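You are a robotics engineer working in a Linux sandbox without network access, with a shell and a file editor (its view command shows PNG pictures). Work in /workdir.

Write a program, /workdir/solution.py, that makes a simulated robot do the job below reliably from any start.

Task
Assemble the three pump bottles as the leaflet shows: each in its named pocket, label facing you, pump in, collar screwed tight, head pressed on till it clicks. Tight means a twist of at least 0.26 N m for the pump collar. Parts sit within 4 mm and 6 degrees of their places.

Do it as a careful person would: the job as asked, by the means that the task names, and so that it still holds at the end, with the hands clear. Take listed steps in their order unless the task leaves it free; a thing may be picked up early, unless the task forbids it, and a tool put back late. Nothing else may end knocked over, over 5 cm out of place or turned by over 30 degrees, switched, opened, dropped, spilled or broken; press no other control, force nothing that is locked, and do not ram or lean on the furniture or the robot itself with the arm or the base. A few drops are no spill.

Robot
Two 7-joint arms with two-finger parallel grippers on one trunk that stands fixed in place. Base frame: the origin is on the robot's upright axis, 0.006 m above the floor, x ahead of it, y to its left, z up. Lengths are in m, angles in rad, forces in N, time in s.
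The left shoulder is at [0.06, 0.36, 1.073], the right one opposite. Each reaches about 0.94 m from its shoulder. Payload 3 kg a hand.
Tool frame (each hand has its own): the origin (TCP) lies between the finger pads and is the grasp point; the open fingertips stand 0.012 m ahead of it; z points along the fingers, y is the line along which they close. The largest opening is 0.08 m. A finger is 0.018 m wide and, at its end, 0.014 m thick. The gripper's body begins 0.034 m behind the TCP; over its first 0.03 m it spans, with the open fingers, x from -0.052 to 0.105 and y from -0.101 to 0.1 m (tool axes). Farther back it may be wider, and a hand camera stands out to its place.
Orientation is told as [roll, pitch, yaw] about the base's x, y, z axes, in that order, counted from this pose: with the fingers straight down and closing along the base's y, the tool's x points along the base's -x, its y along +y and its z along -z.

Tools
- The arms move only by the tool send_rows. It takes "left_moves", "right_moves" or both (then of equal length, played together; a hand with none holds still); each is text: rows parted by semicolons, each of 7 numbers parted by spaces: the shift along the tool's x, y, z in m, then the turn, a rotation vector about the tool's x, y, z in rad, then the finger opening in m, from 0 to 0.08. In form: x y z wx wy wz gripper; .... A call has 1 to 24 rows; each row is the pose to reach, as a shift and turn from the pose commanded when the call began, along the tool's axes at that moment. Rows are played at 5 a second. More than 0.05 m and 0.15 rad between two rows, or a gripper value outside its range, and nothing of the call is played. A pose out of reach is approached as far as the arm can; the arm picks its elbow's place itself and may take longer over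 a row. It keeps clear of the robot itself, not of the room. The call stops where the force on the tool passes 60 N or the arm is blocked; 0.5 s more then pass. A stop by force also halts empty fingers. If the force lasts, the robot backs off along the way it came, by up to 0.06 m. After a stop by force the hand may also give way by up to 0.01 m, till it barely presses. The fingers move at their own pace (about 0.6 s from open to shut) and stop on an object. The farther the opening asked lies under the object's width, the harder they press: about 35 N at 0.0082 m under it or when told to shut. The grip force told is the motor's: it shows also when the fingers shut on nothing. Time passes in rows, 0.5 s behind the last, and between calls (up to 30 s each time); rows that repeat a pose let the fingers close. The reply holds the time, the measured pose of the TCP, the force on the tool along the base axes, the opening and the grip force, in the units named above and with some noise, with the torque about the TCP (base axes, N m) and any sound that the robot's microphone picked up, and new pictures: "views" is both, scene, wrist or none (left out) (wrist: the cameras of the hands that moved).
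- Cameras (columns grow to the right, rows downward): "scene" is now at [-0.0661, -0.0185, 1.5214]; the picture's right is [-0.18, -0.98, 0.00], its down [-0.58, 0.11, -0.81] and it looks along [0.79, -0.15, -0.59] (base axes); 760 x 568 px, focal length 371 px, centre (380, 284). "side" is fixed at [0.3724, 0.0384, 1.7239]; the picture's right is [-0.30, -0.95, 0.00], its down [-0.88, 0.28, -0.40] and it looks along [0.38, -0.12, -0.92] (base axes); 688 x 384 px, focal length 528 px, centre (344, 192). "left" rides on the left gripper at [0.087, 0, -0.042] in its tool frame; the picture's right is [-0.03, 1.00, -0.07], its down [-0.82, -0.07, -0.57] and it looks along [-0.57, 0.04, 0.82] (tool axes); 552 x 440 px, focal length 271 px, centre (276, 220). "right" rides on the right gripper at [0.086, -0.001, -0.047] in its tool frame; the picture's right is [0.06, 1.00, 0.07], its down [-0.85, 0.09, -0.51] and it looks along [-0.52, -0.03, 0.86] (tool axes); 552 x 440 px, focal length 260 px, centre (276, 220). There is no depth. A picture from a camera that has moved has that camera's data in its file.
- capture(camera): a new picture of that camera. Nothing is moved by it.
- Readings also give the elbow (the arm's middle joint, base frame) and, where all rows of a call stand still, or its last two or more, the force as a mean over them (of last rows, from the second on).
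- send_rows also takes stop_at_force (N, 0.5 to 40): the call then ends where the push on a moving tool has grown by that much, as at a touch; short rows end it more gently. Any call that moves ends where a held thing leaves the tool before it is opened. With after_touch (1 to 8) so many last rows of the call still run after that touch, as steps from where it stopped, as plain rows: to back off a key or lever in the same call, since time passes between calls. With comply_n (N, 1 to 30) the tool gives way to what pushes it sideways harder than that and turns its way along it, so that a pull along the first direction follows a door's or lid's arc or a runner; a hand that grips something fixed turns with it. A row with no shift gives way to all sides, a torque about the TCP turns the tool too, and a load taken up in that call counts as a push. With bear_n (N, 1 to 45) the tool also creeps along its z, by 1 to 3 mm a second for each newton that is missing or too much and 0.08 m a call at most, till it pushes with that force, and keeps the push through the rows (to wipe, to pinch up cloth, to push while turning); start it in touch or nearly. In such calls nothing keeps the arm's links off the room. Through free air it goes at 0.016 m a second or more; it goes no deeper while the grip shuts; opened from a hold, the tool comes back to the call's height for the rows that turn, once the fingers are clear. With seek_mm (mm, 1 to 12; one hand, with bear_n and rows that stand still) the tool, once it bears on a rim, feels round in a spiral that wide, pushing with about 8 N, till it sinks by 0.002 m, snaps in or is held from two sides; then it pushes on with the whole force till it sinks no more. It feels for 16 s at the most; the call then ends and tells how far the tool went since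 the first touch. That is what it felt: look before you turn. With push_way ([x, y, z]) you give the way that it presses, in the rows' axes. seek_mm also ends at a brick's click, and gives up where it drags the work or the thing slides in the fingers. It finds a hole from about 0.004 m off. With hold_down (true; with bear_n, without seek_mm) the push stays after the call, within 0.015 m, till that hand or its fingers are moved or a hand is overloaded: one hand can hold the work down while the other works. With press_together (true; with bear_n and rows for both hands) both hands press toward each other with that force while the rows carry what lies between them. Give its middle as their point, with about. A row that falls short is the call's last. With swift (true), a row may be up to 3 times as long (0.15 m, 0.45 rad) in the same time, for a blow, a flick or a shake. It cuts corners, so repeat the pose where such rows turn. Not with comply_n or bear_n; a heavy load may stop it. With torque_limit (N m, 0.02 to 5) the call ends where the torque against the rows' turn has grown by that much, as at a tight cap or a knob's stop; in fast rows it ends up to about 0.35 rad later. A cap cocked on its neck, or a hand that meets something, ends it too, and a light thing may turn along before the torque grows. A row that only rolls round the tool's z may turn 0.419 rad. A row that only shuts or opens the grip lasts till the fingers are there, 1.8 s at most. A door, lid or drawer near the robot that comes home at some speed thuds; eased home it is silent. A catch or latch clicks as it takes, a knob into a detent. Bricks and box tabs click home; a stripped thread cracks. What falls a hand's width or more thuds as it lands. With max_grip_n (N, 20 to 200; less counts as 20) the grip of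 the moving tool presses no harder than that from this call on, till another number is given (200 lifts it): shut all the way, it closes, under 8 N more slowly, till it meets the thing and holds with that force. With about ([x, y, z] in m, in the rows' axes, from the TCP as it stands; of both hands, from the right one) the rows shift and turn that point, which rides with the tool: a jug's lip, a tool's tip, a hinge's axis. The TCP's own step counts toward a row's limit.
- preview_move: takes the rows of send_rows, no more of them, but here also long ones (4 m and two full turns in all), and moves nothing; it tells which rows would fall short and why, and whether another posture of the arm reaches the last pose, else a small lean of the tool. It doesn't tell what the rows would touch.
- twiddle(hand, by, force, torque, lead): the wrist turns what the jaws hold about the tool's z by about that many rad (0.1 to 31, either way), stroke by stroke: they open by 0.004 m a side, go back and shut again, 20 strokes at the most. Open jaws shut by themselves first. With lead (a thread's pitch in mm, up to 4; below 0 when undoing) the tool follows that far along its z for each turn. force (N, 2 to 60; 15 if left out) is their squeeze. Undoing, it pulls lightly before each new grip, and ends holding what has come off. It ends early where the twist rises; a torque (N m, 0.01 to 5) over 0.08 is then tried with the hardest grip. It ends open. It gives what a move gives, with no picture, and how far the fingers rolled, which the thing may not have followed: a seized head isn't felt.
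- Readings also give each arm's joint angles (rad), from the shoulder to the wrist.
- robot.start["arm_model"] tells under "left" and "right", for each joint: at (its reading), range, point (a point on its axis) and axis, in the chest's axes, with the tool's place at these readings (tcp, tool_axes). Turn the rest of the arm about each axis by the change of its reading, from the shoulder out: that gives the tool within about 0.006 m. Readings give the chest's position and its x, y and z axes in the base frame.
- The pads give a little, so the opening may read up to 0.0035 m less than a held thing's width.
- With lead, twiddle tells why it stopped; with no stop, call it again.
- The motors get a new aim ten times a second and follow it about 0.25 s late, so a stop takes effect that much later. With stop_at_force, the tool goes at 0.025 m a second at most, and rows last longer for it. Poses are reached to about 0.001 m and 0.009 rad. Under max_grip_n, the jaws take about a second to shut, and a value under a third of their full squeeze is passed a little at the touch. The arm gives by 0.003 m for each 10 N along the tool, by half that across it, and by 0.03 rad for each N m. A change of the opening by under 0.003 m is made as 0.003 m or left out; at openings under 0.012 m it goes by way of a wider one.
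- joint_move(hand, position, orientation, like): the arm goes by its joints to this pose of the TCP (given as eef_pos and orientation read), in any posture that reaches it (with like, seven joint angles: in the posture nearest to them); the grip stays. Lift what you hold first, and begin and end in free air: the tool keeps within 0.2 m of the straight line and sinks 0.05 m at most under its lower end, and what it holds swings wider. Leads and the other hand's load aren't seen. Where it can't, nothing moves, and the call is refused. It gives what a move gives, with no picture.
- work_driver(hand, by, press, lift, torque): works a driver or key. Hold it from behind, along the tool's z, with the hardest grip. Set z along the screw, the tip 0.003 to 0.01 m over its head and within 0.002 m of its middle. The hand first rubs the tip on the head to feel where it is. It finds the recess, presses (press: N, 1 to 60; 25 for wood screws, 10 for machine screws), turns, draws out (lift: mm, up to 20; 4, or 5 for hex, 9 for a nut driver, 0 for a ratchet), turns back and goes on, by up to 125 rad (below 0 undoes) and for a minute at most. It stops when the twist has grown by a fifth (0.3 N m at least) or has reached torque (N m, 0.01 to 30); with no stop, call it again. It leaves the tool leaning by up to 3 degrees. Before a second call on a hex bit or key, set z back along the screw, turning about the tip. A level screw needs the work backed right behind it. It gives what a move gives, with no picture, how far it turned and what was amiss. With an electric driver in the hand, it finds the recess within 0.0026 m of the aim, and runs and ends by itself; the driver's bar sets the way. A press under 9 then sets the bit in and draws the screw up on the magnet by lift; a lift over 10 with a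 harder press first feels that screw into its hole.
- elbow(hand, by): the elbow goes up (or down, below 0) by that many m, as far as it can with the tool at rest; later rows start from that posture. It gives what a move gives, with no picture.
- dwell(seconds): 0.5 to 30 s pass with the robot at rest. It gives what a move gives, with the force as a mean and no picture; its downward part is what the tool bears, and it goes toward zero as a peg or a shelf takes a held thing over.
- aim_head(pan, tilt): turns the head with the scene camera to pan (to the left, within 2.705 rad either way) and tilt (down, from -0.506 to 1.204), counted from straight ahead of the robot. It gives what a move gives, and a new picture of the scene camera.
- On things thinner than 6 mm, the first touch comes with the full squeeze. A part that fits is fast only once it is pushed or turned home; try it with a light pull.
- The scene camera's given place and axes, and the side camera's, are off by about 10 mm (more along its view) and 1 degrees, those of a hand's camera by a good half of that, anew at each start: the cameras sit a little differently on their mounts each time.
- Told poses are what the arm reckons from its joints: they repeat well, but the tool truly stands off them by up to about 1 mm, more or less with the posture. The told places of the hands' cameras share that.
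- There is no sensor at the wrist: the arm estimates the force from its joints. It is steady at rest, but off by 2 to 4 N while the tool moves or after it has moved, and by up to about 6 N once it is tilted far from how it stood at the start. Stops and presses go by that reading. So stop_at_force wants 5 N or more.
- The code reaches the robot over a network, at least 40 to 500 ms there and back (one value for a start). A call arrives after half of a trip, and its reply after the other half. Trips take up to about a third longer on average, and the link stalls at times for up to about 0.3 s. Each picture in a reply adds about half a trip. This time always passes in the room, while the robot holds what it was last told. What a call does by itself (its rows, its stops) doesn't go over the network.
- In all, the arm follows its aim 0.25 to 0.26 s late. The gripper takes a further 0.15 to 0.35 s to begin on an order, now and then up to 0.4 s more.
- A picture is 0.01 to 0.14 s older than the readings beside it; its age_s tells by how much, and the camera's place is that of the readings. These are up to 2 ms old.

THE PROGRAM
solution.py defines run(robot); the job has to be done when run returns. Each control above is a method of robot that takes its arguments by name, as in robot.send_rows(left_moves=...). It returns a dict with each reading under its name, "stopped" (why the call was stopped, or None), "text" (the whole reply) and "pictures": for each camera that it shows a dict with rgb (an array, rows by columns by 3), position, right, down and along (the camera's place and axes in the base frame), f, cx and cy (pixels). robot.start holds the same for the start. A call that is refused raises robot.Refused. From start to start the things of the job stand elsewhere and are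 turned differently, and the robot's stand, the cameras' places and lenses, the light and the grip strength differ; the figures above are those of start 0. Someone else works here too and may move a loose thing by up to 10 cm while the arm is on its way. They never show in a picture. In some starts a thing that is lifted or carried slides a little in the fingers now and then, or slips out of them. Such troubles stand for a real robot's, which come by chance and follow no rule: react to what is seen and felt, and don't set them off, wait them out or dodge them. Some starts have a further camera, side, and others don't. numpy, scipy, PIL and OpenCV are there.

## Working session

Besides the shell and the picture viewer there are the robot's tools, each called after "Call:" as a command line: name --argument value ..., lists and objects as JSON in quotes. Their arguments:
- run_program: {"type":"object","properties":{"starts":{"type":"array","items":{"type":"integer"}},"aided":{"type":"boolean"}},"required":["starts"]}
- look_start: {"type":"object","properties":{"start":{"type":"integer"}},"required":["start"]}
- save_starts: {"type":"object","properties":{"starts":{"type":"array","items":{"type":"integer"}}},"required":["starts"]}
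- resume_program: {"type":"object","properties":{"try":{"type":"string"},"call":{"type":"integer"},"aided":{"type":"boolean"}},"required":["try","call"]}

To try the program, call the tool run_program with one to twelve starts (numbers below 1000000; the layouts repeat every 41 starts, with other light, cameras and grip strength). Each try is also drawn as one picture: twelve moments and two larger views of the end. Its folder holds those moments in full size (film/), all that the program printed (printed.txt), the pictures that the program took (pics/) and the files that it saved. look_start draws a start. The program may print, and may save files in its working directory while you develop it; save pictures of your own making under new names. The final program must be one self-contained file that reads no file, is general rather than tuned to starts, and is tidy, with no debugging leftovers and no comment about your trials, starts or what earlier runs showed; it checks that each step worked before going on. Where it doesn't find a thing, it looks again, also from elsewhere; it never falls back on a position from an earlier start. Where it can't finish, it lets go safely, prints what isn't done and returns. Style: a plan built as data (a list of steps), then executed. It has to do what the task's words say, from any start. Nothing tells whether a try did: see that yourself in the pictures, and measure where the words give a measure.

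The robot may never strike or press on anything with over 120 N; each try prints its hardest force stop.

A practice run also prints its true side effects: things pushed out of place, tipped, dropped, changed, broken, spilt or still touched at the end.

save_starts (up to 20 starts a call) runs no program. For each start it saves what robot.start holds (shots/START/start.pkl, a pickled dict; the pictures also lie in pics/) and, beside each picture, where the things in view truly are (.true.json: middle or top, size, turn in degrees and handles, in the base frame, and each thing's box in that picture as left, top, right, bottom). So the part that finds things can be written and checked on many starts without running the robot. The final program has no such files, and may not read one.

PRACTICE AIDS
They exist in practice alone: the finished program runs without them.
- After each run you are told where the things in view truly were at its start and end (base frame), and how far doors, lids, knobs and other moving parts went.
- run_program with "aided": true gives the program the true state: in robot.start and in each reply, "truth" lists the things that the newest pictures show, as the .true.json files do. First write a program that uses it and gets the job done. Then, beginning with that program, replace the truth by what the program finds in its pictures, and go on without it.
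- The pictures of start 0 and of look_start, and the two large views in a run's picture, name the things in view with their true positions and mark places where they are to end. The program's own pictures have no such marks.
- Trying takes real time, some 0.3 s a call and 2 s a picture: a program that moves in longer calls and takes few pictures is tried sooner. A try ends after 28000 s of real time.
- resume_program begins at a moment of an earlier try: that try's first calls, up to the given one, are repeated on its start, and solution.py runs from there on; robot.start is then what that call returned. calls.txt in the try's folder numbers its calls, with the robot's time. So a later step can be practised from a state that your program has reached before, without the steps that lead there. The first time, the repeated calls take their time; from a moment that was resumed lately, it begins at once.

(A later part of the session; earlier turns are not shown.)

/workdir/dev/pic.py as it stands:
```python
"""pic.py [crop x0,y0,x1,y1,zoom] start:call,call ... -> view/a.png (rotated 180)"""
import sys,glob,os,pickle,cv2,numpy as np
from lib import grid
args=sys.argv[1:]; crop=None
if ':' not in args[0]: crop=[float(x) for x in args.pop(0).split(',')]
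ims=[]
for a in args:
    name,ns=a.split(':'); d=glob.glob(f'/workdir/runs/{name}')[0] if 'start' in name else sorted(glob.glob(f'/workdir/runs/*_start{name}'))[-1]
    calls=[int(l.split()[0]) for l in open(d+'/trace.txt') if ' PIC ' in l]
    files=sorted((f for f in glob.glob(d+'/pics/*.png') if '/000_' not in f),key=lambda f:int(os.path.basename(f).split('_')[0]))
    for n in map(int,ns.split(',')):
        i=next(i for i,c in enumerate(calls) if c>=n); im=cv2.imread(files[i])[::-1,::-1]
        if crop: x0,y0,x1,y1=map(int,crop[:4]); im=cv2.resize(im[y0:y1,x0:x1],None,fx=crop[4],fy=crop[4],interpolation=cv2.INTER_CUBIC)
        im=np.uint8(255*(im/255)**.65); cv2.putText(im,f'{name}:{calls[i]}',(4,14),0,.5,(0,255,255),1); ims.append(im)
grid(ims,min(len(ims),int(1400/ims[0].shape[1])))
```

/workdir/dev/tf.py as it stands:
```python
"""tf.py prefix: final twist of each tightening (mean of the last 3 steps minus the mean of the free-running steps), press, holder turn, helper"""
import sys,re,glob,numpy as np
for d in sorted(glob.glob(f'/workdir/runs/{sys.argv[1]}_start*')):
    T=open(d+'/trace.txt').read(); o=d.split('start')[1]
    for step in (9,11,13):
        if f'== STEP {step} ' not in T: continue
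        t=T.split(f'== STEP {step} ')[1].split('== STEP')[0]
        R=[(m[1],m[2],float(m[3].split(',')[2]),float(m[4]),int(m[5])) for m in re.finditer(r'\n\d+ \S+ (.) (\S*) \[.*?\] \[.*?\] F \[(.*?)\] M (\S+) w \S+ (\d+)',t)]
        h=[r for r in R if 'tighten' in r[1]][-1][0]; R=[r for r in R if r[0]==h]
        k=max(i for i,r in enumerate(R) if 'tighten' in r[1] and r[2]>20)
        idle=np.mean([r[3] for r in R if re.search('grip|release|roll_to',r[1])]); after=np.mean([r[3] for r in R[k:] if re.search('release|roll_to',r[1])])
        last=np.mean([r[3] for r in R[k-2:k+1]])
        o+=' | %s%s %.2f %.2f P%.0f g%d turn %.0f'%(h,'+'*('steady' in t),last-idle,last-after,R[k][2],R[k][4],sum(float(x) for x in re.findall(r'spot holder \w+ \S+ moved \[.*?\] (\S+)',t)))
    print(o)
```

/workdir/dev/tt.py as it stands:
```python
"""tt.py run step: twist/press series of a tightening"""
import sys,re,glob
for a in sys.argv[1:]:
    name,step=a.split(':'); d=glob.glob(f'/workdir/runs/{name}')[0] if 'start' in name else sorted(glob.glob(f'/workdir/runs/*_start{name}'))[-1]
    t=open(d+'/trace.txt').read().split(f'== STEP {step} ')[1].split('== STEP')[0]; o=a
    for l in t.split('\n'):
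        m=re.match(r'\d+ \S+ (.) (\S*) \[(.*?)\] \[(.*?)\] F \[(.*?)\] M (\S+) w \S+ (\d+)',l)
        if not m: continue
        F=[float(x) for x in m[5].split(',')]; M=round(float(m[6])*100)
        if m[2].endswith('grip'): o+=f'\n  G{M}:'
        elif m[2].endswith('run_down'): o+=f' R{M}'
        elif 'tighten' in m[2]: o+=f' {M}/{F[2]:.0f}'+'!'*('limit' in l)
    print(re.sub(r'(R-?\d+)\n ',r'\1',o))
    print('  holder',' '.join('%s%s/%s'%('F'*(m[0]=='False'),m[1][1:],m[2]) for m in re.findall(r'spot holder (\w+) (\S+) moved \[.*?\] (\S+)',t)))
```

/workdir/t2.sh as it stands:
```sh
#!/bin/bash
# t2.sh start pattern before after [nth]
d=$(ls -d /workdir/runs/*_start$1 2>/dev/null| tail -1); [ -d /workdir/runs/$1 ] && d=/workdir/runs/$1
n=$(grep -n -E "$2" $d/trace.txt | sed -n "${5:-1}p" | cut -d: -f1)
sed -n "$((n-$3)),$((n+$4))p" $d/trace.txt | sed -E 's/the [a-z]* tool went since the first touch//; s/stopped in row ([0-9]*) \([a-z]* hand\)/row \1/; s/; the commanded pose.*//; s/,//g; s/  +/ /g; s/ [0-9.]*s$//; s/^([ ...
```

Call:
run_program --starts '[275,276,277,278,279,280,281,282,283,284,285,286]'

```text
start 275: the program ran to its end; ended at 940 s after 636 calls; force stops 0; side effects: none; picture: runs/051_start275/film.png
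truly, at the start (base frame, m): stone bottle holder middle [0.738, 0.106, 0.765], turned 11.0 degrees; brown shampoo bottle middle [0.658, 0.459, 0.807], turned -23.0 degrees; pump with dip tube middle [0.745, -0.095, 0.827], turned -103.0 degrees; green conditioner bottle middle [0.788, 0.454, 0.807], turned 20.0 degrees; pump with dip tube middle [0.757, -0.164, 0.827], turned -155.0 degrees; blue body wash bottle middle [0.739, 0.348, 0.807], turned 178.0 degrees; pump with dip tube middle [0.769, -0.234, 0.827], turned -83.0 degrees; pump collar middle [0.685, -0.09, 0.76], turned -65.0 degrees; pump head middle [0.602, -0.125, 0.763], turned 23.0 degrees; pump collar middle [0.706, -0.166, 0.76], turned 49.0 degrees; pump head middle [0.639, -0.175, 0.763], turned 26.0 degrees; pump collar middle [0.689, -0.234, 0.76], turned -120.0 degrees; pump head middle [0.626, -0.245, 0.763], turned 116.0 degrees; pump tray middle [0.697, -0.175, 0.804], turned -80.0 degrees; bottle tray middle [0.727, 0.435, 0.756], turned -64.0 degrees
truly, at the end (base frame, m): stone bottle holder middle [0.612, 0.101, 0.765], turned -91.0 degrees; brown shampoo bottle middle [0.613, 0.18, 0.812], turned -92.0 degrees; pump with dip tube middle [0.612, 0.101, 0.832], turned -77.0 degrees; green conditioner bottle middle [0.612, 0.101, 0.812], turned -91.0 degrees; pump with dip tube middle [0.613, 0.18, 0.832], turned -122.0 degrees; blue body wash bottle middle [0.611, 0.022, 0.812], turned -91.0 degrees; pump with dip tube middle [0.611, 0.022, 0.832], turned -73.0 degrees; pump collar middle [0.611, 0.022, 0.863], turned -65.0 degrees; pump head middle [0.599, 0.022, 0.902], turned -92.0 degrees; pump collar middle [0.612, 0.101, 0.863], turned 93.0 degrees; pump head middle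 [0.601, 0.181, 0.902], turned -91.0 degrees; pump collar middle [0.613, 0.18, 0.863], turned -75.0 degrees; pump head middle [0.6, 0.101, 0.902], turned -93.0 degrees
Trying to check the finished set: a spout had to be turned.
The three bottles are assembled.
clock 939.8 calls 636 cpu 79

start 276: the program ran to its end; ended at 878 s after 574 calls; force stops 0; side effects: none; picture: runs/051_start276/film.png
truly, at the start (base frame, m): stone bottle holder middle [0.778, 0.181, 0.748], turned -154.0 degrees; brown shampoo bottle middle [0.802, 0.478, 0.791], turned 33.0 degrees; pump with dip tube middle [0.758, -0.056, 0.811], turned -96.0 degrees; green conditioner bottle middle [0.685, 0.425, 0.791], turned 160.0 degrees; pump with dip tube middle [0.767, -0.127, 0.811], turned 85.0 degrees; blue body wash bottle middle [0.764, 0.557, 0.791], turned 76.0 degrees; pump with dip tube middle [0.777, -0.199, 0.811], turned -76.0 degrees; pump collar middle [0.691, -0.04, 0.743], turned 139.0 degrees; pump head middle [0.64, -0.051, 0.746], turned -54.0 degrees; pump collar middle [0.715, -0.118, 0.743], turned -94.0 degrees; pump head middle [0.628, -0.146, 0.746], turned -59.0 degrees; pump collar middle [0.702, -0.188, 0.743], turned -84.0 degrees; pump head middle [0.657, -0.227, 0.746], turned -46.0 degrees; pump tray middle [0.705, -0.136, 0.788], turned -82.0 degrees
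truly, at the end (base frame, m): stone bottle holder middle [0.615, 0.15, 0.748], turned -91.0 degrees; brown shampoo bottle middle [0.617, 0.231, 0.796], turned -91.0 degrees; pump with dip tube middle [0.613, 0.069, 0.817], turned -88.0 degrees; green conditioner bottle middle [0.615, 0.15, 0.796], turned -91.0 degrees; pump with dip tube middle [0.617, 0.231, 0.817], turned 115.0 degrees; blue body wash bottle middle [0.613, 0.069, 0.796], turned -90.0 degrees; pump with dip tube middle [0.615, 0.15, 0.817], turned -48.0 degrees; pump collar middle [0.613, 0.069, 0.848], turned 171.0 degrees; pump head middle [0.601, 0.069, 0.888], turned -89.0 degrees; pump collar middle [0.615, 0.15, 0.848], turned -145.0 degrees; pump head middle [0.605, 0.232, 0.888], turned -93.0 degrees; pump collar middle [0.617, 0.231, 0.848], turned -26.0 degrees; pump head middle [0.603, 0.15, 0.888], turned -93.0 degrees
Trying to check the finished set: a spout had to be turned.
The three bottles are assembled.
clock 877.5 calls 574 cpu 79

start 277: the program ran to its end; ended at 873 s after 487 calls; force stops 0; side effects: none; picture: runs/051_start277/film.png
truly, at the start (base frame, m): stone bottle holder middle [0.821, 0.021, 0.76], turned -174.0 degrees; brown shampoo bottle middle [0.787, 0.322, 0.803], turned 47.0 degrees; pump with dip tube middle [0.723, -0.169, 0.822], turned -89.0 degrees; green conditioner bottle middle [0.714, 0.226, 0.803], turned 134.0 degrees; pump with dip tube middle [0.722, -0.239, 0.822], turned 13.0 degrees; blue body wash bottle middle [0.667, 0.356, 0.803], turned -27.0 degrees; pump with dip tube middle [0.721, -0.31, 0.822], turned 99.0 degrees; pump collar middle [0.639, -0.187, 0.756], turned 178.0 degrees; pump head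 middle [0.602, -0.15, 0.759], turned -115.0 degrees; pump collar middle [0.677, -0.227, 0.756], turned 82.0 degrees; pump head middle [0.586, -0.265, 0.759], turned -162.0 degrees; pump collar middle [0.67, -0.307, 0.756], turned 142.0 degrees; pump head middle [0.609, -0.327, 0.759], turned -78.0 degrees; pump tray middle [0.661, -0.239, 0.8], turned -91.0 degrees; bottle tray middle [0.739, 0.293, 0.752], turned -84.0 degrees
truly, at the end (base frame, m): stone bottle holder middle [0.609, 0.018, 0.76], turned -90.0 degrees; brown shampoo bottle middle [0.61, 0.097, 0.807], turned -90.0 degrees; pump with dip tube middle [0.607, -0.06, 0.828], turned -74.0 degrees; green conditioner bottle middle [0.609, 0.018, 0.807], turned -90.0 degrees; pump with dip tube middle [0.609, 0.097, 0.828], turned 57.0 degrees; blue body wash bottle middle [0.608, -0.061, 0.807], turned -90.0 degrees; pump with dip tube middle [0.609, 0.018, 0.828], turned 122.0 degrees; pump collar middle [0.61, 0.097, 0.858], turned 91.0 degrees; pump head middle [0.602, -0.15, 0.759], turned -115.0 degrees; pump collar middle [0.672, -0.226, 0.756], turned 88.0 degrees; pump head middle [0.586, -0.265, 0.759], turned -163.0 degrees; pump collar middle [0.609, 0.018, 0.858], turned 39.0 degrees; pump head middle [0.609, -0.327, 0.759], turned -78.0 degrees
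Trying to lay the right collar on: the second collar does not go home.
Trying to lay the right collar on: the second collar does not go home.
Trying to lay the right collar on: the second collar does not go home.
Trying to lay the right collar on: the second collar does not go home.
Trying to lay the right collar on: the second collar does not go home.
Not done: lay the right collar on; screw the right collar tight; put the left head on; press the left head home; point the left spout to the front; put the middle head on; press the middle head home; point the middle spout to the front; put the right head on; press the right head home; point the right spout to the front; check the finished set.
clock 872.7 calls 487 cpu 52

start 278: the program ran to its end; ended at 1274 s after 667 calls; force stops 1, the hardest at 90 N; side effects: none; picture: runs/051_start278/film.png
truly, at the start (base frame, m): stone bottle holder middle [0.782, 0.061, 0.749], turned 26.0 degrees; brown shampoo bottle middle [0.688, 0.348, 0.793], turned -142.0 degrees; pump with dip tube middle [0.753, -0.118, 0.813], turned 170.0 degrees; green conditioner bottle middle [0.68, 0.509, 0.793], turned -111.0 degrees; pump with dip tube middle [0.768, -0.19, 0.813], turned 148.0 degrees; blue body wash bottle middle [0.774, 0.379, 0.793], turned -100.0 degrees; pump with dip tube middle [0.784, -0.261, 0.813], turned 80.0 degrees; pump collar middle [0.681, -0.143, 0.745], turned -122.0 degrees; pump head middle [0.626, -0.146, 0.747], turned -35.0 degrees; pump collar middle [0.72, -0.204, 0.745], turned -41.0 degrees; pump head middle [0.655, -0.221, 0.747], turned 62.0 degrees; pump collar middle [0.727, -0.258, 0.745], turned 61.0 degrees; pump head middle [0.635, -0.29, 0.747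], turned 52.0 degrees; bottle tray middle [0.722, 0.409, 0.739], turned -94.0 degrees; pump tray middle [0.706, -0.203, 0.79], turned -78.0 degrees
truly, at the end (base frame, m): stone bottle holder middle [0.615, 0.101, 0.749], turned -92.0 degrees; brown shampoo bottle middle [0.618, 0.182, 0.798], turned -93.0 degrees; pump with dip tube middle [0.612, 0.02, 0.819], turned 174.0 degrees; green conditioner bottle middle [0.615, 0.101, 0.798], turned -91.0 degrees; pump with dip tube middle [0.618, 0.182, 0.819], turned 172.0 degrees; blue body wash bottle middle [0.612, 0.019, 0.798], turned -92.0 degrees; pump with dip tube middle [0.616, 0.101, 0.819], turned 86.0 degrees; pump collar middle [0.618, 0.182, 0.851], turned -37.0 degrees; pump head middle [0.606, 0.182, 0.891], turned -92.0 degrees; pump collar middle [0.612, 0.019, 0.851], turned 27.0 degrees; pump head middle [0.603, 0.102, 0.891], turned -93.0 degrees; pump collar middle [0.615, 0.101, 0.851], turned 136.0 degrees; pump head middle [0.6, 0.02, 0.891], turned -92.0 degrees
Trying to stand the middle bottle in its pocket: the green bottle slipped out of the fingers.
Trying to stand the left bottle in its pocket: the brown bottle slipped out of the fingers.
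The three bottles are assembled.
clock 1273.5 calls 667 cpu 132

start 279: the program ran to its end; ended at 952 s after 643 calls; force stops 0; side effects: none; picture: runs/051_start279/film.png
truly, at the start (base frame, m): stone bottle holder middle [0.769, 0.103, 0.755], turned -160.0 degrees; brown shampoo bottle middle [0.785, 0.386, 0.801], turned -127.0 degrees; pump with dip tube middle [0.791, -0.136, 0.823], turned 120.0 degrees; green conditioner bottle middle [0.745, 0.474, 0.801], turned 75.0 degrees; pump with dip tube middle [0.779, -0.212, 0.823], turned 137.0 degrees; blue body wash bottle middle [0.66, 0.352, 0.801], turned -131.0 degrees; pump with dip tube middle [0.767, -0.288, 0.823], turned -49.0 degrees; pump collar middle [0.732, -0.116, 0.75], turned -120.0 degrees; pump head middle [0.649, -0.1, 0.753], turned 17.0 degrees; pump collar middle [0.692, -0.213, 0.75], turned 47.0 degrees; pump head middle [0.648, -0.182, 0.753], turned -79.0 degrees; pump collar middle [0.7, -0.291, 0.75], turned -50.0 degrees; pump head middle [0.615, -0.256, 0.753], turned 37.0 degrees; bottle tray middle [0.734, 0.413, 0.744], turned -115.0 degrees; pump tray middle [0.713, -0.201, 0.798], turned -99.0 degrees
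truly, at the end (base frame, m): stone bottle holder middle [0.606, 0.121, 0.755], turned -96.0 degrees; brown shampoo bottle middle [0.614, 0.207, 0.806], turned -95.0 degrees; pump with dip tube middle [0.596, 0.035, 0.829], turned 122.0 degrees; green conditioner bottle middle [0.605, 0.121, 0.806], turned -96.0 degrees; pump with dip tube middle [0.614, 0.208, 0.829], turned -177.0 degrees; blue body wash bottle middle [0.597, 0.035, 0.806], turned -96.0 degrees; pump with dip tube middle [0.605, 0.121, 0.829], turned -19.0 degrees; pump collar middle [0.605, 0.121, 0.862], turned -145.0 degrees; pump head middle [0.583, 0.036, 0.905], turned -93.0 degrees; pump collar middle [0.614, 0.207, 0.862], turned 10.0 degrees; pump head middle [0.601, 0.209, 0.905], turned -96.0 degrees; pump collar middle [0.597, 0.035, 0.862], turned -132.0 degrees; pump head middle [0.592, 0.123, 0.905], turned -97.0 degrees
Trying to put the left pump in: the first pump does not go home.
The three bottles are assembled.
clock 951.7 calls 643 cpu 81

start 280: the program ran to its end; ended at 947 s after 630 calls; force stops 0; side effects: none; picture: runs/051_start280/film.png
truly, at the start (base frame, m): stone bottle holder middle [0.785, 0.122, 0.754], turned 99.0 degrees; brown shampoo bottle middle [0.63, 0.335, 0.801], turned -6.0 degrees; pump with dip tube middle [0.81, -0.154, 0.824], turned -3.0 degrees; green conditioner bottle middle [0.722, 0.416, 0.801], turned -33.0 degrees; pump with dip tube middle [0.792, -0.232, 0.824], turned -49.0 degrees; blue body wash bottle middle [0.645, 0.476, 0.801], turned 96.0 degrees; pump with dip tube middle [0.775, -0.31, 0.824], turned -103.0 degrees; pump collar middle [0.726, -0.149, 0.749], turned 7.0 degrees; pump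 head middle [0.651, -0.12, 0.752], turned 106.0 degrees; pump collar middle [0.711, -0.229, 0.749], turned 132.0 degrees; pump head middle [0.644, -0.196, 0.752], turned -41.0 degrees; pump collar middle [0.717, -0.293, 0.749], turned 64.0 degrees; pump head middle [0.619, -0.287, 0.752], turned -14.0 degrees; pump tray middle [0.725, -0.217, 0.798], turned -103.0 degrees; bottle tray middle [0.679, 0.427, 0.742], turned -84.0 degrees
truly, at the end (base frame, m): stone bottle holder middle [0.591, 0.116, 0.754], turned -83.0 degrees; brown shampoo bottle middle [0.58, 0.205, 0.807], turned -84.0 degrees; pump with dip tube middle [0.601, 0.027, 0.83], turned 35.0 degrees; green conditioner bottle middle [0.591, 0.116, 0.807], turned -84.0 degrees; pump with dip tube middle [0.581, 0.204, 0.83], turned -2.0 degrees; blue body wash bottle middle [0.601, 0.027, 0.807], turned -84.0 degrees; pump with dip tube middle [0.591, 0.115, 0.83], turned -53.0 degrees; pump collar middle [0.58, 0.205, 0.865], turned -23.0 degrees; pump head middle [0.578, 0.113, 0.909], turned -81.0 degrees; pump collar middle [0.591, 0.116, 0.865], turned 109.0 degrees; pump head middle [0.567, 0.203, 0.909], turned -85.0 degrees; pump collar middle [0.601, 0.027, 0.865], turned 19.0 degrees; pump head middle [0.588, 0.025, 0.909], turned -83.0 degrees; bottle tray middle [0.679, 0.427, 0.742], turned -84.0 degrees
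Trying to lay the right collar on: the second collar does not go home.
The three bottles are assembled.
clock 946.6 calls 630 cpu 78

start 281: the program ran to its end; ended at 868 s after 607 calls; force stops 0; side effects: none; picture: runs/051_start281/film.png
truly, at the start (base frame, m): stone bottle holder middle [0.734, 0.178, 0.759], turned 169.0 degrees; brown shampoo bottle middle [0.735, 0.398, 0.804], turned -57.0 degrees; pump with dip tube middle [0.762, -0.048, 0.825], turned 149.0 degrees; green conditioner bottle middle [0.62, 0.473, 0.804], turned 74.0 degrees; pump with dip tube middle [0.763, -0.123, 0.825], turned -94.0 degrees; blue body wash bottle middle [0.636, 0.344, 0.804], turned -18.0 degrees; pump with dip tube middle [0.764, -0.198, 0.825], turned 127.0 degrees; pump collar middle [0.698, -0.067, 0.755], turned -115.0 degrees; pump head middle [0.62, -0.026, 0.757], turned -81.0 degrees; pump collar middle [0.679, -0.126, 0.755], turned 137.0 degrees; pump head middle [0.619, -0.112, 0.757], turned 11.0 degrees; pump collar middle [0.679, -0.197, 0.755], turned 177.0 degrees; pump head middle [0.621, -0.178, 0.757], turned 173.0 degrees; pump tray middle [0.699, -0.124, 0.801], turned -89.0 degrees; bottle tray middle [0.675, 0.4, 0.749], turned -98.0 degrees
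truly, at the end (base frame, m): stone bottle holder middle [0.569, 0.149, 0.759], turned -93.0 degrees; brown shampoo bottle middle [0.573, 0.232, 0.809], turned -94.0 degrees; pump with dip tube middle [0.565, 0.064, 0.831], turned 156.0 degrees; green conditioner bottle middle [0.569, 0.149, 0.809], turned -93.0 degrees; pump with dip tube middle [0.573, 0.233, 0.831], turned -37.0 degrees; blue body wash bottle middle [0.565, 0.064, 0.809], turned -93.0 degrees; pump with dip tube middle [0.569, 0.149, 0.831], turned 159.0 degrees; pump collar middle [0.565, 0.064, 0.863], turned -155.0 degrees; pump head middle [0.56, 0.233, 0.904], turned -93.0 degrees; pump collar middle [0.569, 0.149, 0.863], turned 85.0 degrees; pump head middle [0.556, 0.15, 0.904], turned -93.0 degrees; pump collar middle [0.573, 0.232, 0.863], turned 113.0 degrees; pump head middle [0.553, 0.065, 0.904], turned -93.0 degrees; bottle tray middle [0.675, 0.4, 0.749], turned -98.0 degrees
The three bottles are assembled.
clock 867.9 calls 607 cpu 79

start 282: the program ran to its end; ended at 981 s after 652 calls; force stops 0; side effects: none; picture: runs/051_start282/film.png
truly, at the start (base frame, m): stone bottle holder middle [0.875, 0.085, 0.763], turned 87.0 degrees; brown shampoo bottle middle [0.72, 0.466, 0.806], turned 117.0 degrees; pump with dip tube middle [0.825, -0.154, 0.826], turned -32.0 degrees; green conditioner bottle middle [0.789, 0.342, 0.806], turned 71.0 degrees; pump with dip tube middle [0.804, -0.223, 0.826], turned -151.0 degrees; blue body wash bottle middle [0.656, 0.329, 0.806], turned 81.0 degrees; pump with dip tube middle [0.783, -0.292, 0.826], turned 101.0 degrees; pump collar middle [0.768, -0.126, 0.758], turned 18.0 degrees; pump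 head middle [0.708, -0.127, 0.761], turned 63.0 degrees; pump collar middle [0.734, -0.186, 0.758], turned 10.0 degrees; pump head middle [0.693, -0.191, 0.761], turned -166.0 degrees; pump collar middle [0.717, -0.293, 0.758], turned 46.0 degrees; pump head middle [0.656, -0.271, 0.761], turned -50.0 degrees; bottle tray middle [0.736, 0.388, 0.754], turned -112.0 degrees; pump tray middle [0.744, -0.205, 0.803], turned -107.0 degrees
truly, at the end (base frame, m): stone bottle holder middle [0.638, 0.107, 0.763], turned -95.0 degrees; brown shampoo bottle middle [0.645, 0.188, 0.811], turned -95.0 degrees; pump with dip tube middle [0.63, 0.027, 0.832], turned -11.0 degrees; green conditioner bottle middle [0.638, 0.108, 0.811], turned -95.0 degrees; pump with dip tube middle [0.645, 0.187, 0.832], turned -102.0 degrees; blue body wash bottle middle [0.63, 0.028, 0.811], turned -95.0 degrees; pump with dip tube middle [0.638, 0.108, 0.832], turned 128.0 degrees; pump collar middle [0.638, 0.108, 0.863], turned -7.0 degrees; pump head middle [0.618, 0.028, 0.903], turned -93.0 degrees; pump collar middle [0.645, 0.188, 0.863], turned -27.0 degrees; pump head middle [0.625, 0.109, 0.903], turned -97.0 degrees; pump collar middle [0.63, 0.028, 0.863], turned -64.0 degrees; pump head middle [0.633, 0.188, 0.903], turned -96.0 degrees
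The three bottles are assembled.
clock 980.8 calls 652 cpu 80

start 283: the program ran to its end; ended at 900 s after 479 calls; force stops 0; side effects: none; picture: runs/051_start283/film.png
truly, at the start (base frame, m): stone bottle holder middle [0.749, 0.127, 0.768], turned 175.0 degrees; brown shampoo bottle middle [0.625, 0.381, 0.814], turned 122.0 degrees; pump with dip tube middle [0.775, -0.11, 0.837], turned -129.0 degrees; green conditioner bottle middle [0.697, 0.55, 0.814], turned 34.0 degrees; pump with dip tube middle [0.77, -0.187, 0.837], turned 141.0 degrees; blue body wash bottle middle [0.747, 0.427, 0.814], turned -69.0 degrees; pump with dip tube middle [0.764, -0.265, 0.837], turned 97.0 degrees; pump collar middle [0.696, -0.125, 0.763], turned 22.0 degrees; pump head middle [0.642, -0.084, 0.766], turned 0.0 degrees; pump collar middle [0.69, -0.18, 0.763], turned 97.0 degrees; pump head middle [0.633, -0.168, 0.766], turned -177.0 degrees; pump collar middle [0.682, -0.255, 0.763], turned -78.0 degrees; pump head middle [0.632, -0.282, 0.766], turned 62.0 degrees; pump tray middle [0.702, -0.182, 0.812], turned -94.0 degrees; bottle tray middle [0.691, 0.458, 0.757], turned -114.0 degrees
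truly, at the end (base frame, m): stone bottle holder middle [0.583, 0.125, 0.768], turned -83.0 degrees; brown shampoo bottle middle [0.572, 0.212, 0.82], turned -83.0 degrees; pump with dip tube middle [0.593, 0.039, 0.843], turned -105.0 degrees; green conditioner bottle middle [0.583, 0.125, 0.82], turned -83.0 degrees; pump with dip tube middle [0.572, 0.212, 0.843], turned -160.0 degrees; blue body wash bottle middle [0.594, 0.039, 0.82], turned -83.0 degrees; pump with dip tube middle [0.583, 0.125, 0.843], turned 139.0 degrees; pump collar middle [0.594, 0.039, 0.877], turned 160.0 degrees; pump head middle [0.559, 0.21, 0.92], turned -83.0 degrees; pump collar middle [0.583, 0.125, 0.877], turned 169.0 degrees; pump head middle [0.569, 0.123, 0.92], turned -83.0 degrees; pump collar middle [0.572, 0.212, 0.877], turned 65.0 degrees; pump head middle [0.58, 0.037, 0.92], turned -81.0 degrees; bottle tray middle [0.691, 0.458, 0.757], turned -114.0 degrees
The three bottles are assembled.
clock 899.4 calls 479 cpu 70

start 284: the program ran to its end; ended at 887 s after 645 calls; force stops 0; side effects: none; picture: runs/051_start284/film.png
truly, at the start (base frame, m): stone bottle holder middle [0.794, 0.123, 0.749], turned -28.0 degrees; brown shampoo bottle middle [0.662, 0.327, 0.791], turned -29.0 degrees; pump with dip tube middle [0.789, -0.132, 0.81], turned -163.0 degrees; green conditioner bottle middle [0.722, 0.416, 0.791], turned -104.0 degrees; pump with dip tube middle [0.792, -0.202, 0.81], turned -81.0 degrees; blue body wash bottle middle [0.601, 0.459, 0.791], turned -114.0 degrees; pump with dip tube middle [0.795, -0.271, 0.81], turned -173.0 degrees; pump collar middle [0.714, -0.125, 0.745], turned 54.0 degrees; pump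 head middle [0.657, -0.124, 0.747], turned 55.0 degrees; pump collar middle [0.745, -0.192, 0.745], turned -144.0 degrees; pump head middle [0.682, -0.187, 0.747], turned 114.0 degrees; pump collar middle [0.71, -0.261, 0.745], turned 62.0 degrees; pump head middle [0.655, -0.272, 0.747], turned 13.0 degrees; pump tray middle [0.732, -0.205, 0.788], turned -87.0 degrees; bottle tray middle [0.678, 0.396, 0.741], turned -77.0 degrees
truly, at the end (base frame, m): stone bottle holder middle [0.633, 0.086, 0.749], turned -87.0 degrees; brown shampoo bottle middle [0.628, 0.163, 0.795], turned -88.0 degrees; pump with dip tube middle [0.637, 0.008, 0.815], turned -153.0 degrees; green conditioner bottle middle [0.633, 0.086, 0.795], turned -87.0 degrees; pump with dip tube middle [0.628, 0.163, 0.815], turned -39.0 degrees; blue body wash bottle middle [0.637, 0.008, 0.795], turned -87.0 degrees; pump with dip tube middle [0.633, 0.087, 0.815], turned -154.0 degrees; pump collar middle [0.633, 0.086, 0.845], turned 14.0 degrees; pump head middle [0.625, 0.007, 0.884], turned -88.0 degrees; pump collar middle [0.637, 0.008, 0.845], turned 139.0 degrees; pump head middle [0.616, 0.163, 0.884], turned -86.0 degrees; pump collar middle [0.628, 0.163, 0.845], turned -18.0 degrees; pump head middle [0.621, 0.086, 0.884], turned -87.0 degrees; bottle tray middle [0.678, 0.396, 0.741], turned -77.0 degrees
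Trying to put the left head on: the second head does not sit in its place.
The three bottles are assembled.
clock 886.8 calls 645 cpu 81

start 285: the program ran to its end; ended at 811 s after 468 calls; force stops 0; side effects: none; picture: runs/051_start285/film.png
truly, at the start (base frame, m): stone bottle holder middle [0.822, 0.139, 0.756], turned -4.0 degrees; brown shampoo bottle middle [0.835, 0.334, 0.803], turned -108.0 degrees; pump with dip tube middle [0.777, -0.127, 0.826], turned 118.0 degrees; green conditioner bottle middle [0.736, 0.28, 0.803], turned -63.0 degrees; pump with dip tube middle [0.792, -0.206, 0.826], turned 169.0 degrees; blue body wash bottle middle [0.746, 0.433, 0.803], turned -103.0 degrees; pump with dip tube middle [0.806, -0.284, 0.826], turned -158.0 degrees; pump collar middle [0.69, -0.124, 0.751], turned -81.0 degrees; pump head middle [0.626, -0.134, 0.754], turned -160.0 degrees; pump collar middle [0.72, -0.231, 0.751], turned 136.0 degrees; pump head middle [0.64, -0.249, 0.754], turned -132.0 degrees; pump collar middle [0.736, -0.313, 0.751], turned 103.0 degrees; pump head middle [0.647, -0.33, 0.754], turned -20.0 degrees; bottle tray middle [0.801, 0.359, 0.745], turned -94.0 degrees; pump tray middle [0.724, -0.218, 0.801], turned -80.0 degrees
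truly, at the end (base frame, m): stone bottle holder middle [0.653, 0.079, 0.756], turned -90.0 degrees; brown shampoo bottle middle [0.653, 0.167, 0.809], turned -90.0 degrees; pump with dip tube middle [0.653, -0.012, 0.832], turned 140.0 degrees; green conditioner bottle middle [0.652, 0.079, 0.809], turned -90.0 degrees; pump with dip tube middle [0.653, 0.167, 0.832], turned -164.0 degrees; blue body wash bottle middle [0.653, -0.011, 0.809], turned -90.0 degrees; pump with dip tube middle [0.652, 0.079, 0.832], turned -122.0 degrees; pump collar middle [0.652, 0.079, 0.867], turned 41.0 degrees; pump head middle [0.639, 0.079, 0.911], turned -91.0 degrees; pump collar middle [0.653, 0.167, 0.867], turned -119.0 degrees; pump head middle [0.639, 0.168, 0.911], turned -91.0 degrees; pump collar middle [0.653, -0.011, 0.867], turned 176.0 degrees; pump head middle [0.639, -0.012, 0.911], turned -89.0 degrees
The three bottles are assembled.
clock 810.9 calls 468 cpu 81

start 286: the program ran to its end; ended at 792 s after 447 calls; force stops 0; side effects: none; picture: runs/051_start286/film.png
truly, at the start (base frame, m): stone bottle holder middle [0.673, 0.154, 0.767], turned 11.0 degrees; brown shampoo bottle middle [0.717, 0.475, 0.811], turned -48.0 degrees; pump with dip tube middle [0.766, -0.005, 0.831], turned -177.0 degrees; green conditioner bottle middle [0.6, 0.634, 0.811], turned 0.0 degrees; pump with dip tube middle [0.762, -0.078, 0.831], turned 122.0 degrees; blue body wash bottle middle [0.694, 0.614, 0.811], turned 84.0 degrees; pump with dip tube middle [0.759, -0.151, 0.831], turned -49.0 degrees; pump collar middle [0.687, -0.003, 0.762], turned 23.0 degrees; pump head middle [0.624, -0.001, 0.765], turned -54.0 degrees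; pump collar middle [0.706, -0.059, 0.762], turned -125.0 degrees; pump head middle [0.62, -0.073, 0.765], turned -172.0 degrees; pump collar middle [0.68, -0.128, 0.762], turned 151.0 degrees; pump head middle [0.623, -0.153, 0.765], turned -173.0 degrees; pump tray middle [0.699, -0.075, 0.808], turned -93.0 degrees; bottle tray middle [0.686, 0.582, 0.758], turned -48.0 degrees
truly, at the end (base frame, m): stone bottle holder middle [0.591, 0.224, 0.767], turned -86.0 degrees; brown shampoo bottle middle [0.585, 0.305, 0.816], turned -87.0 degrees; pump with dip tube middle [0.585, 0.305, 0.837], turned 178.0 degrees; green conditioner bottle middle [0.591, 0.223, 0.816], turned -87.0 degrees; pump with dip tube middle [0.59, 0.223, 0.837], turned 169.0 degrees; blue body wash bottle middle [0.596, 0.141, 0.816], turned -86.0 degrees; pump with dip tube middle [0.596, 0.142, 0.837], turned -23.0 degrees; pump collar middle [0.585, 0.305, 0.869], turned 154.0 degrees; pump head middle [0.572, 0.304, 0.909], turned -86.0 degrees; pump collar middle [0.596, 0.141, 0.869], turned 32.0 degrees; pump head middle [0.583, 0.141, 0.909], turned -87.0 degrees; pump collar middle [0.591, 0.223, 0.869], turned -64.0 degrees; pump head middle [0.578, 0.223, 0.909], turned -87.0 degrees
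The three bottles are assembled.
clock 792.1 calls 447 cpu 74
```

```bash
cd /workdir && ./t2.sh 277 "== STEP 12 " 0 50 | grep -v "settle\|plan\|PIC" | cut -c1-175; echo; ./t2.sh 280 "does not go home" 9 12 | grep -v "settle\|plan\|PIC"| cut -c1-175; echo; ./t2.sh 279 "does not go home" 9 12 | grep -v "settle\|plan\|PIC"| cut -c1-175; echo; ./t2.sh 278 "its limit|force on the tool" 7 3
```

```text
== STEP 12 lay the right collar on after call 442
443 r travel.move [.6411 -.2221 .8754] [.002 -.401 -.108] F [-.1 .6 -.1] M -.1 w .0426 0
 spot second collar True .76 moved [. . .] .0 no truth
445 r take.move [.64 -.2226 .8253] [.0 -.4 -.211] F [-1.6 1.8 -.5] M -.07 w .0426 0
446 r reach.feel [.6753 -.226 .7655] [.0 -.398 -.211] F [-.8 -1.1 -.6] M .09 w .0426 0
447 r take.grip [.6754 -.2261 .7651] [.0 -.398 -.211] F [-.9 -1.1 -1.1] M .08 w .033 59
448 r take.move [.6405 -.2224 .8248] [.0 -.398 -.211] F [1.8 .0 -1.2] M -.08 w .033 59
449 r travel.move [.608 -.0593 .9189] [-.003 -.398 -.002] F [1.0 -.5 -1.3] M .14 w .033 59
 inhand second collar .71 [-3.9 -.1 2.5] [. . .] no truth
 spot holder True .74 moved [ .4 -. . ] .6 no truth
 spot blue bottle True .70 moved [-.1 .1 . ] .0 no truth
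452 r put.feel [.6053 -.0593 .8903] [-.003 -.398 .014] F [-1.3 -.8 -.3] M -.11 w .033 59 TOUCH
453 r put.seek [.605 -.0597 .8901] [.0 -.405 .015] F [-.7 -.7 3.7] M .03 w .033 59 : [-.0004 -.0006 .0]
!! Trying to lay the right collar on: the second collar does not go home.
454 r feel [.6056 -.0602 .9568] [-.002 -.396 .01] F [-.2 -.5 .3] M .13 w .033 59
455 r travel.move [.6038 -.0593 .9193] [-.002 -.396 .01] F [2.0 -.7 1.3] M .07 w .033 59
 inhand second collar .72 [ .1 -.4 .3] [ . -. .] no truth
 spot holder True .75 moved [ . -.1 . ] -.6 no truth
 spot blue bottle True .71 moved [. .1 . ] .0 no truth
458 r put.feel [.6043 -.0594 .8904] [-.002 -.396 .002] F [.2 -2.7 .7] M .09 w .033 59 TOUCH
459 r put.seek [.6042 -.0583 .8904] [.002 -.4 -.019] F [-1.8 -2.8 6.0] M .13 w .033 59 : [-.0002 .0006 .0002]
!! Trying to lay the right collar on: the second collar does not go home.
460 r feel [.6052 -.059 .958] [.0 -.396 -.004] F [.5 -.5 -1.1] M -.01 w .033 58
461 r travel.move [.6035 -.0596 .9201] [.002 -.396 .012] F [-.2 -.2 -1.6] M -.04 w .033 59
 inhand second collar .71 [-. .2 -. ] [-. -. -.] no truth
 spot holder True .75 moved [.3 .3 . ] -.7 no truth
 spot blue bottle True .73 moved [-. .2 . ] .0 no truth
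464 r put.feel [.6033 -.059 .8906] [.002 -.396 -.005] F [-.3 -.3 .9] M .07 w .033 59 TOUCH
465 r put.seek [.6034 -.0594 .8904] [.002 -.401 .001] F [.2 .8 6.6] M -.01 w .033 59 : [-.0002 -.0005 -.0001]
!! Trying to lay the right collar on: the second collar does not go home.
466 r feel [.6031 -.0596 .9564] [.0 -.396 -.005] F [.5 .2 -.7] M -.02 w .033 59
467 r travel.move [.6022 -.0588 .9193] [.0 -.396 -.014] F [-.9 -.9 .2] M .04 w .033 59
 inhand second collar .71 [-. .2 -.1] [ . -. -.] no truth
 spot holder True .76 moved [-.5 -.5 . ] -.2 no truth
 spot blue bottle True .73 moved [-.3 .1 . ] .0 no truth
470 r put.feel [.6021 -.0599 .8904] [.0 -.396 -.014] F [-.3 -.3 1.6] M .15 w .033 59 TOUCH
471 r put.seek [.6028 -.0596 .8901] [-.006 -.402 -.037] F [-1.4 -1.7 5.7] M .11 w .033 59 : [.0005 .0002 .0]
!! Trying to lay the right collar on: the second collar does not go home.
472 r feel [.6024 -.0602 .9569] [-.006 -.396 -.012] F [.6 .7 -1.0] M -.01 w .033 59
473 r travel.move [.6015 -.0598 .9191] [.0 -.394 .0] F [1.1 -.4 .0] M -.02 w .033 58

412 r take.move [.6823 -.2842 .8164] [.0 -.297 -.179] F [-1.2 -.3 .7] M -.07 w .0372 44
413 r travel.move [.6014 .0262 .9304] [-.004 -.299 .642] F [-1.1 2.3 1.0] M -.09 w .0372 44
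 inhand second collar .73 [-1.5 .4 -1.6] [ . . -.] no truth
 spot holder True .59 moved [-.9 1.2 . ] 1.0 no truth
 spot blue bottle True .64 moved [ .1 -.1 . ] .0 no truth
416 r put.feel [.6027 .0267 .8858] [-.002 -.297 .66] F [-2.7 .6 2.0] M -.04 w .0372 44 TOUCH
417 r put.seek [.6019 .0261 .8861] [.0 -.302 .641] F [1.3 1.4 4.8] M -.01 w .0372 44 : [-.001 -.0008 .0002]
!! Trying to lay the right collar on: the second collar does not go home.
418 r feel [.6018 .0267 .9532] [.004 -.3 .641] F [-1.1 .6 -.2] M -.11 w .0372 44
419 r travel.move [.6018 .0255 .929] [-.005 -.295 .66] F [-.7 .8 -.6] M -.07 w .0372 44
 inhand second collar .68 [ .1 -.2 .2] [ . -. .] no truth
 spot holder True .60 moved [-.8 -.6 . ] -.5 no truth
 spot blue bottle True .62 moved [ .1 -.2 . ] .0 no truth
423 r put.feel [.6005 .0256 .8806] [.002 -.3 .649] F [.3 1.7 .8] M -.03 w .0372 43 TOUCH
424 r let_go.release [.6006 .0256 .8807] [.007 -.293 .648] F [1.4 .7 .5] M .02 w .0631 0
425 r let_go.move [.6 .0255 .899] [.002 -.3 .649] F [-.3 -.5 -.7] M -.06 w .0631 0

 inhand first pump .69 [ .1 -.2 1. ] [-. . .] no truth
 spot holder True .64 moved [-.5 .2 . ] .3 no truth
 spot brown bottle True .64 moved [-.1 .8 . ] .0 no truth
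113 r put.feel [.6115 .2029 .8893] [.005 -.098 .784] F [.6 -.1 2.6] M .02 w .0133 38
114 r put.feel [.6128 .2043 .8893] [.005 -.1 .783] F [-.1 1.4 2.3] M -.03 w .0133 39 TOUCH
115 r put.seek [.6113 .2046 .8892] [.004 -.106 .778] F [.4 -.8 7.4] M -.02 w .0133 38 : [-.0007 .0002 .0]
!! Trying to put the left pump in: the first pump does not go home.
116 r feel [.6117 .2042 .9556] [.005 -.105 .778] F [1.4 -.1 -.4] M -.21 w .0133 38
117 r travel.move [.6118 .2033 1.0044] [-.002 -.1 .779] F [.9 -.4 1.6] M .11 w .0133 38
 inhand first pump .71 [ .4 -.1 3.6] [. . .] no truth
 spot holder True .60 moved [-.8 3.4 . ] -.6 no truth
 spot brown bottle True .60 moved [.1 . . ] .0 no truth
119 r travel.move [.6119 .2066 1.0099] [.002 -.103 .773] F [.3 .3 3.0] M .0 w .0133 38
 inhand first pump .72 [ .1 -.1 .6] [. . .] no truth
 spot holder True .63 moved [.3 .2 . ] .5 no truth
 spot brown bottle True .62 moved [ .3 -.2 . ] .0 no truth

435 PIC right tighten.holder_drag.picture
 spot holder True .54 moved [.4 . . ] -2.9 no truth
436 r tighten [.6144 .0978 .8587] [-.005 -.021 .658] F [-1.7 -2.6 38.8] M .34 w .0339 33
437 r tighten [.6154 .0975 .8586] [-.003 -.023 .648] F [-.9 -.7 41.8] M .37 w .0339 33
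438 r tighten [.6159 .0977 .8586] [-.003 -.023 .64] F [-1.8 -2.1 44.7] M .39 w .0339 33
439 PIC right tighten.holder_drag.picture
 spot holder True .54 moved [1.5 .3 . ] -.9 no truth
440 r tighten [.6156 .098 .8544] [.0 -.019 .621] F [1.5 -1.0 3.3] M .04 w .0339 33 row 1: the force on the tool passed its limit at 90 N (the readings are from after the
441 r tighten [.6171 .0993 .8543] [.0 -.021 .62] F [.7 -1.9 16.4] M .05 w .0339 33
442 r tighten [.6179 .0998 .8544] [.0 -.023 .616] F [.2 -2.6 22.5] M .13 w .0339 33
443 r tighten [.6181 .0999 .8544] [.0 -.022 .611] F [-.9 -2.9 29.3] M .16 w .0339 33
```

```bash
cd /workdir && python dev/tt.py 278:11 | cut -c1-420; python dev/tf.py 051; ./t2.sh 277 "== STEP 11 " 16 0 | grep -v "settle\|plan\|PIC" | cut -c1-150; cd dev; python pic.py 100,0,400,200,2.2 277:450,456,474 280:414
```

```text
278:11
  G4: R-1 G-4: R4 G3: R3 G-5: R6 G-13: -11/17 -10/24 -6/24 5/24 0/26 -3/24 3/26 -1/26 3/28 3/25 0/29 1/26 2/25 -1/27 -2/28 -5/26 -3/26 -4/28 -2/26 4/28 36/26 27/29 35/31 24/32 33/32 34/39 37/42 39/45 4/3! 5/16 13/22 16/29 23/37 22/42 21/45 35/48 42/47 43/49 52/49 -2/4 -18/3
  G-4: -3/15 20/21 25/22 39/25 29/28 46/35 37/41 37/44 40/46 49/48 42/47 40/50 56/50 1/3 -22/3
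  holder .76/-0.1 .59/-0.8 .58/-0.3 .54/-0.2 .52/-0.1 .56/0.1 .54/-0.1 .52/-0.0 .54/-2.9 .54/-0.9 .49/-1.4 .51/-1.0 .51/-0.3 .35/0.3 .58/-8.2 .57/-0.1 .58/-2.8 .57/-4.4 .41/1.1 .73/-2.8
275 | r 0.54 0.53 P39 g60 turn -0 | r 0.54 0.59 P38 g59 turn -0 | l 0.52 0.56 P38 g59 turn 0
276 | l 0.47 0.34 P39 g40 turn -1 | l 0.50 0.52 P37 g40 turn -2 | r 0.44 0.42 P38 g40 turn -5
277 | r 0.48 0.48 P41 g59 turn 2 | r 0.52 0.44 P41 g59 turn -1
278 | r 0.32 0.37 P46 g33 turn -39 | r 0.50 0.59 P50 g32 turn -25 | r+ 0.55 0.54 P30 g30 turn -1
279 | l 0.48 0.46 P51 g38 turn -12 | r 0.51 0.52 P50 g36 turn -8 | r+ 0.57 0.54 P34 g38 turn -2
280 | r 0.51 0.54 P32 g44 turn 2 | r 0.53 0.48 P36 g43 turn -0 | r 0.54 0.52 P38 g40 turn 0
281 | r 0.54 0.55 P37 g54 turn -5 | r 0.56 0.58 P41 g54 turn -1 | r 0.53 0.55 P39 g54 turn -1
282 | l 0.48 0.52 P42 g54 turn -2 | r 0.56 0.61 P38 g54 turn -3 | r 0.52 0.53 P41 g54 turn -4
283 | r 0.56 0.58 P29 g30 turn -0 | l 0.51 0.57 P34 g33 turn 0 | r 0.54 0.61 P31 g33 turn 0
284 | r 0.53 0.56 P38 g54 turn -0 | r 0.53 0.58 P40 g54 turn -0 | r 0.50 0.48 P38 g54 turn -0
285 | l 0.67 0.67 P38 g42 turn -0 | r 0.54 0.58 P37 g41 turn 0 | r 0.59 0.53 P37 g41 turn 0
286 | l 0.53 0.54 P40 g65 turn 0 | l 0.56 0.56 P40 g64 turn -0 | r 0.50 0.50 P38 g65 turn 0
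296 r take.grip [.669 -.306 .7647] [-.005 -.396 -.15] F [.0 -.4 -.8] M -.07 w .033 59
297 r take.move [.6342 -.3013 .8251] [.003 -.398 -.156] F [.6 -.2 .6] M .0 w .033 59
298 r travel.move [.6098 .0204 .9197] [-.001 -.398 .799] F [.3 -.1 .3] M -.08 w .033 59
 inhand first collar .80 [-.2 .5 -.4] [. . .] no truth
 spot holder True .73 moved [.3 . . ] -.1 no truth
 spot green bottle True .74 moved [-.9 -.6 . ] .0 no truth
302 r put.feel [.6098 .0186 .8738] [-.003 -.4 .801] F [.8 -.7 .3] M .06 w .033 59 TOUCH
303 r let_go.release [.6097 .0186 .8738] [-.003 -.398 .801] F [.9 -.6 -.4] M .04 w .0591 0
304 r let_go.move [.6089 .0185 .8917] [-.005 -.4 .801] F [-.6 -1.2 -1.4] M -.11 w .0591 0
 spot holder True .55 moved [ .5 -.1 . ] .6 no truth
 axis first collar .67 [ . -.1 1.2] .0 no truth
306 r let_go.move [.6097 .019 .9439] [-.005 -.398 .801] F [-.1 .0 -1.6] M .04 w .0591 0
== STEP 11 screw the middle collar tight after call 306
```

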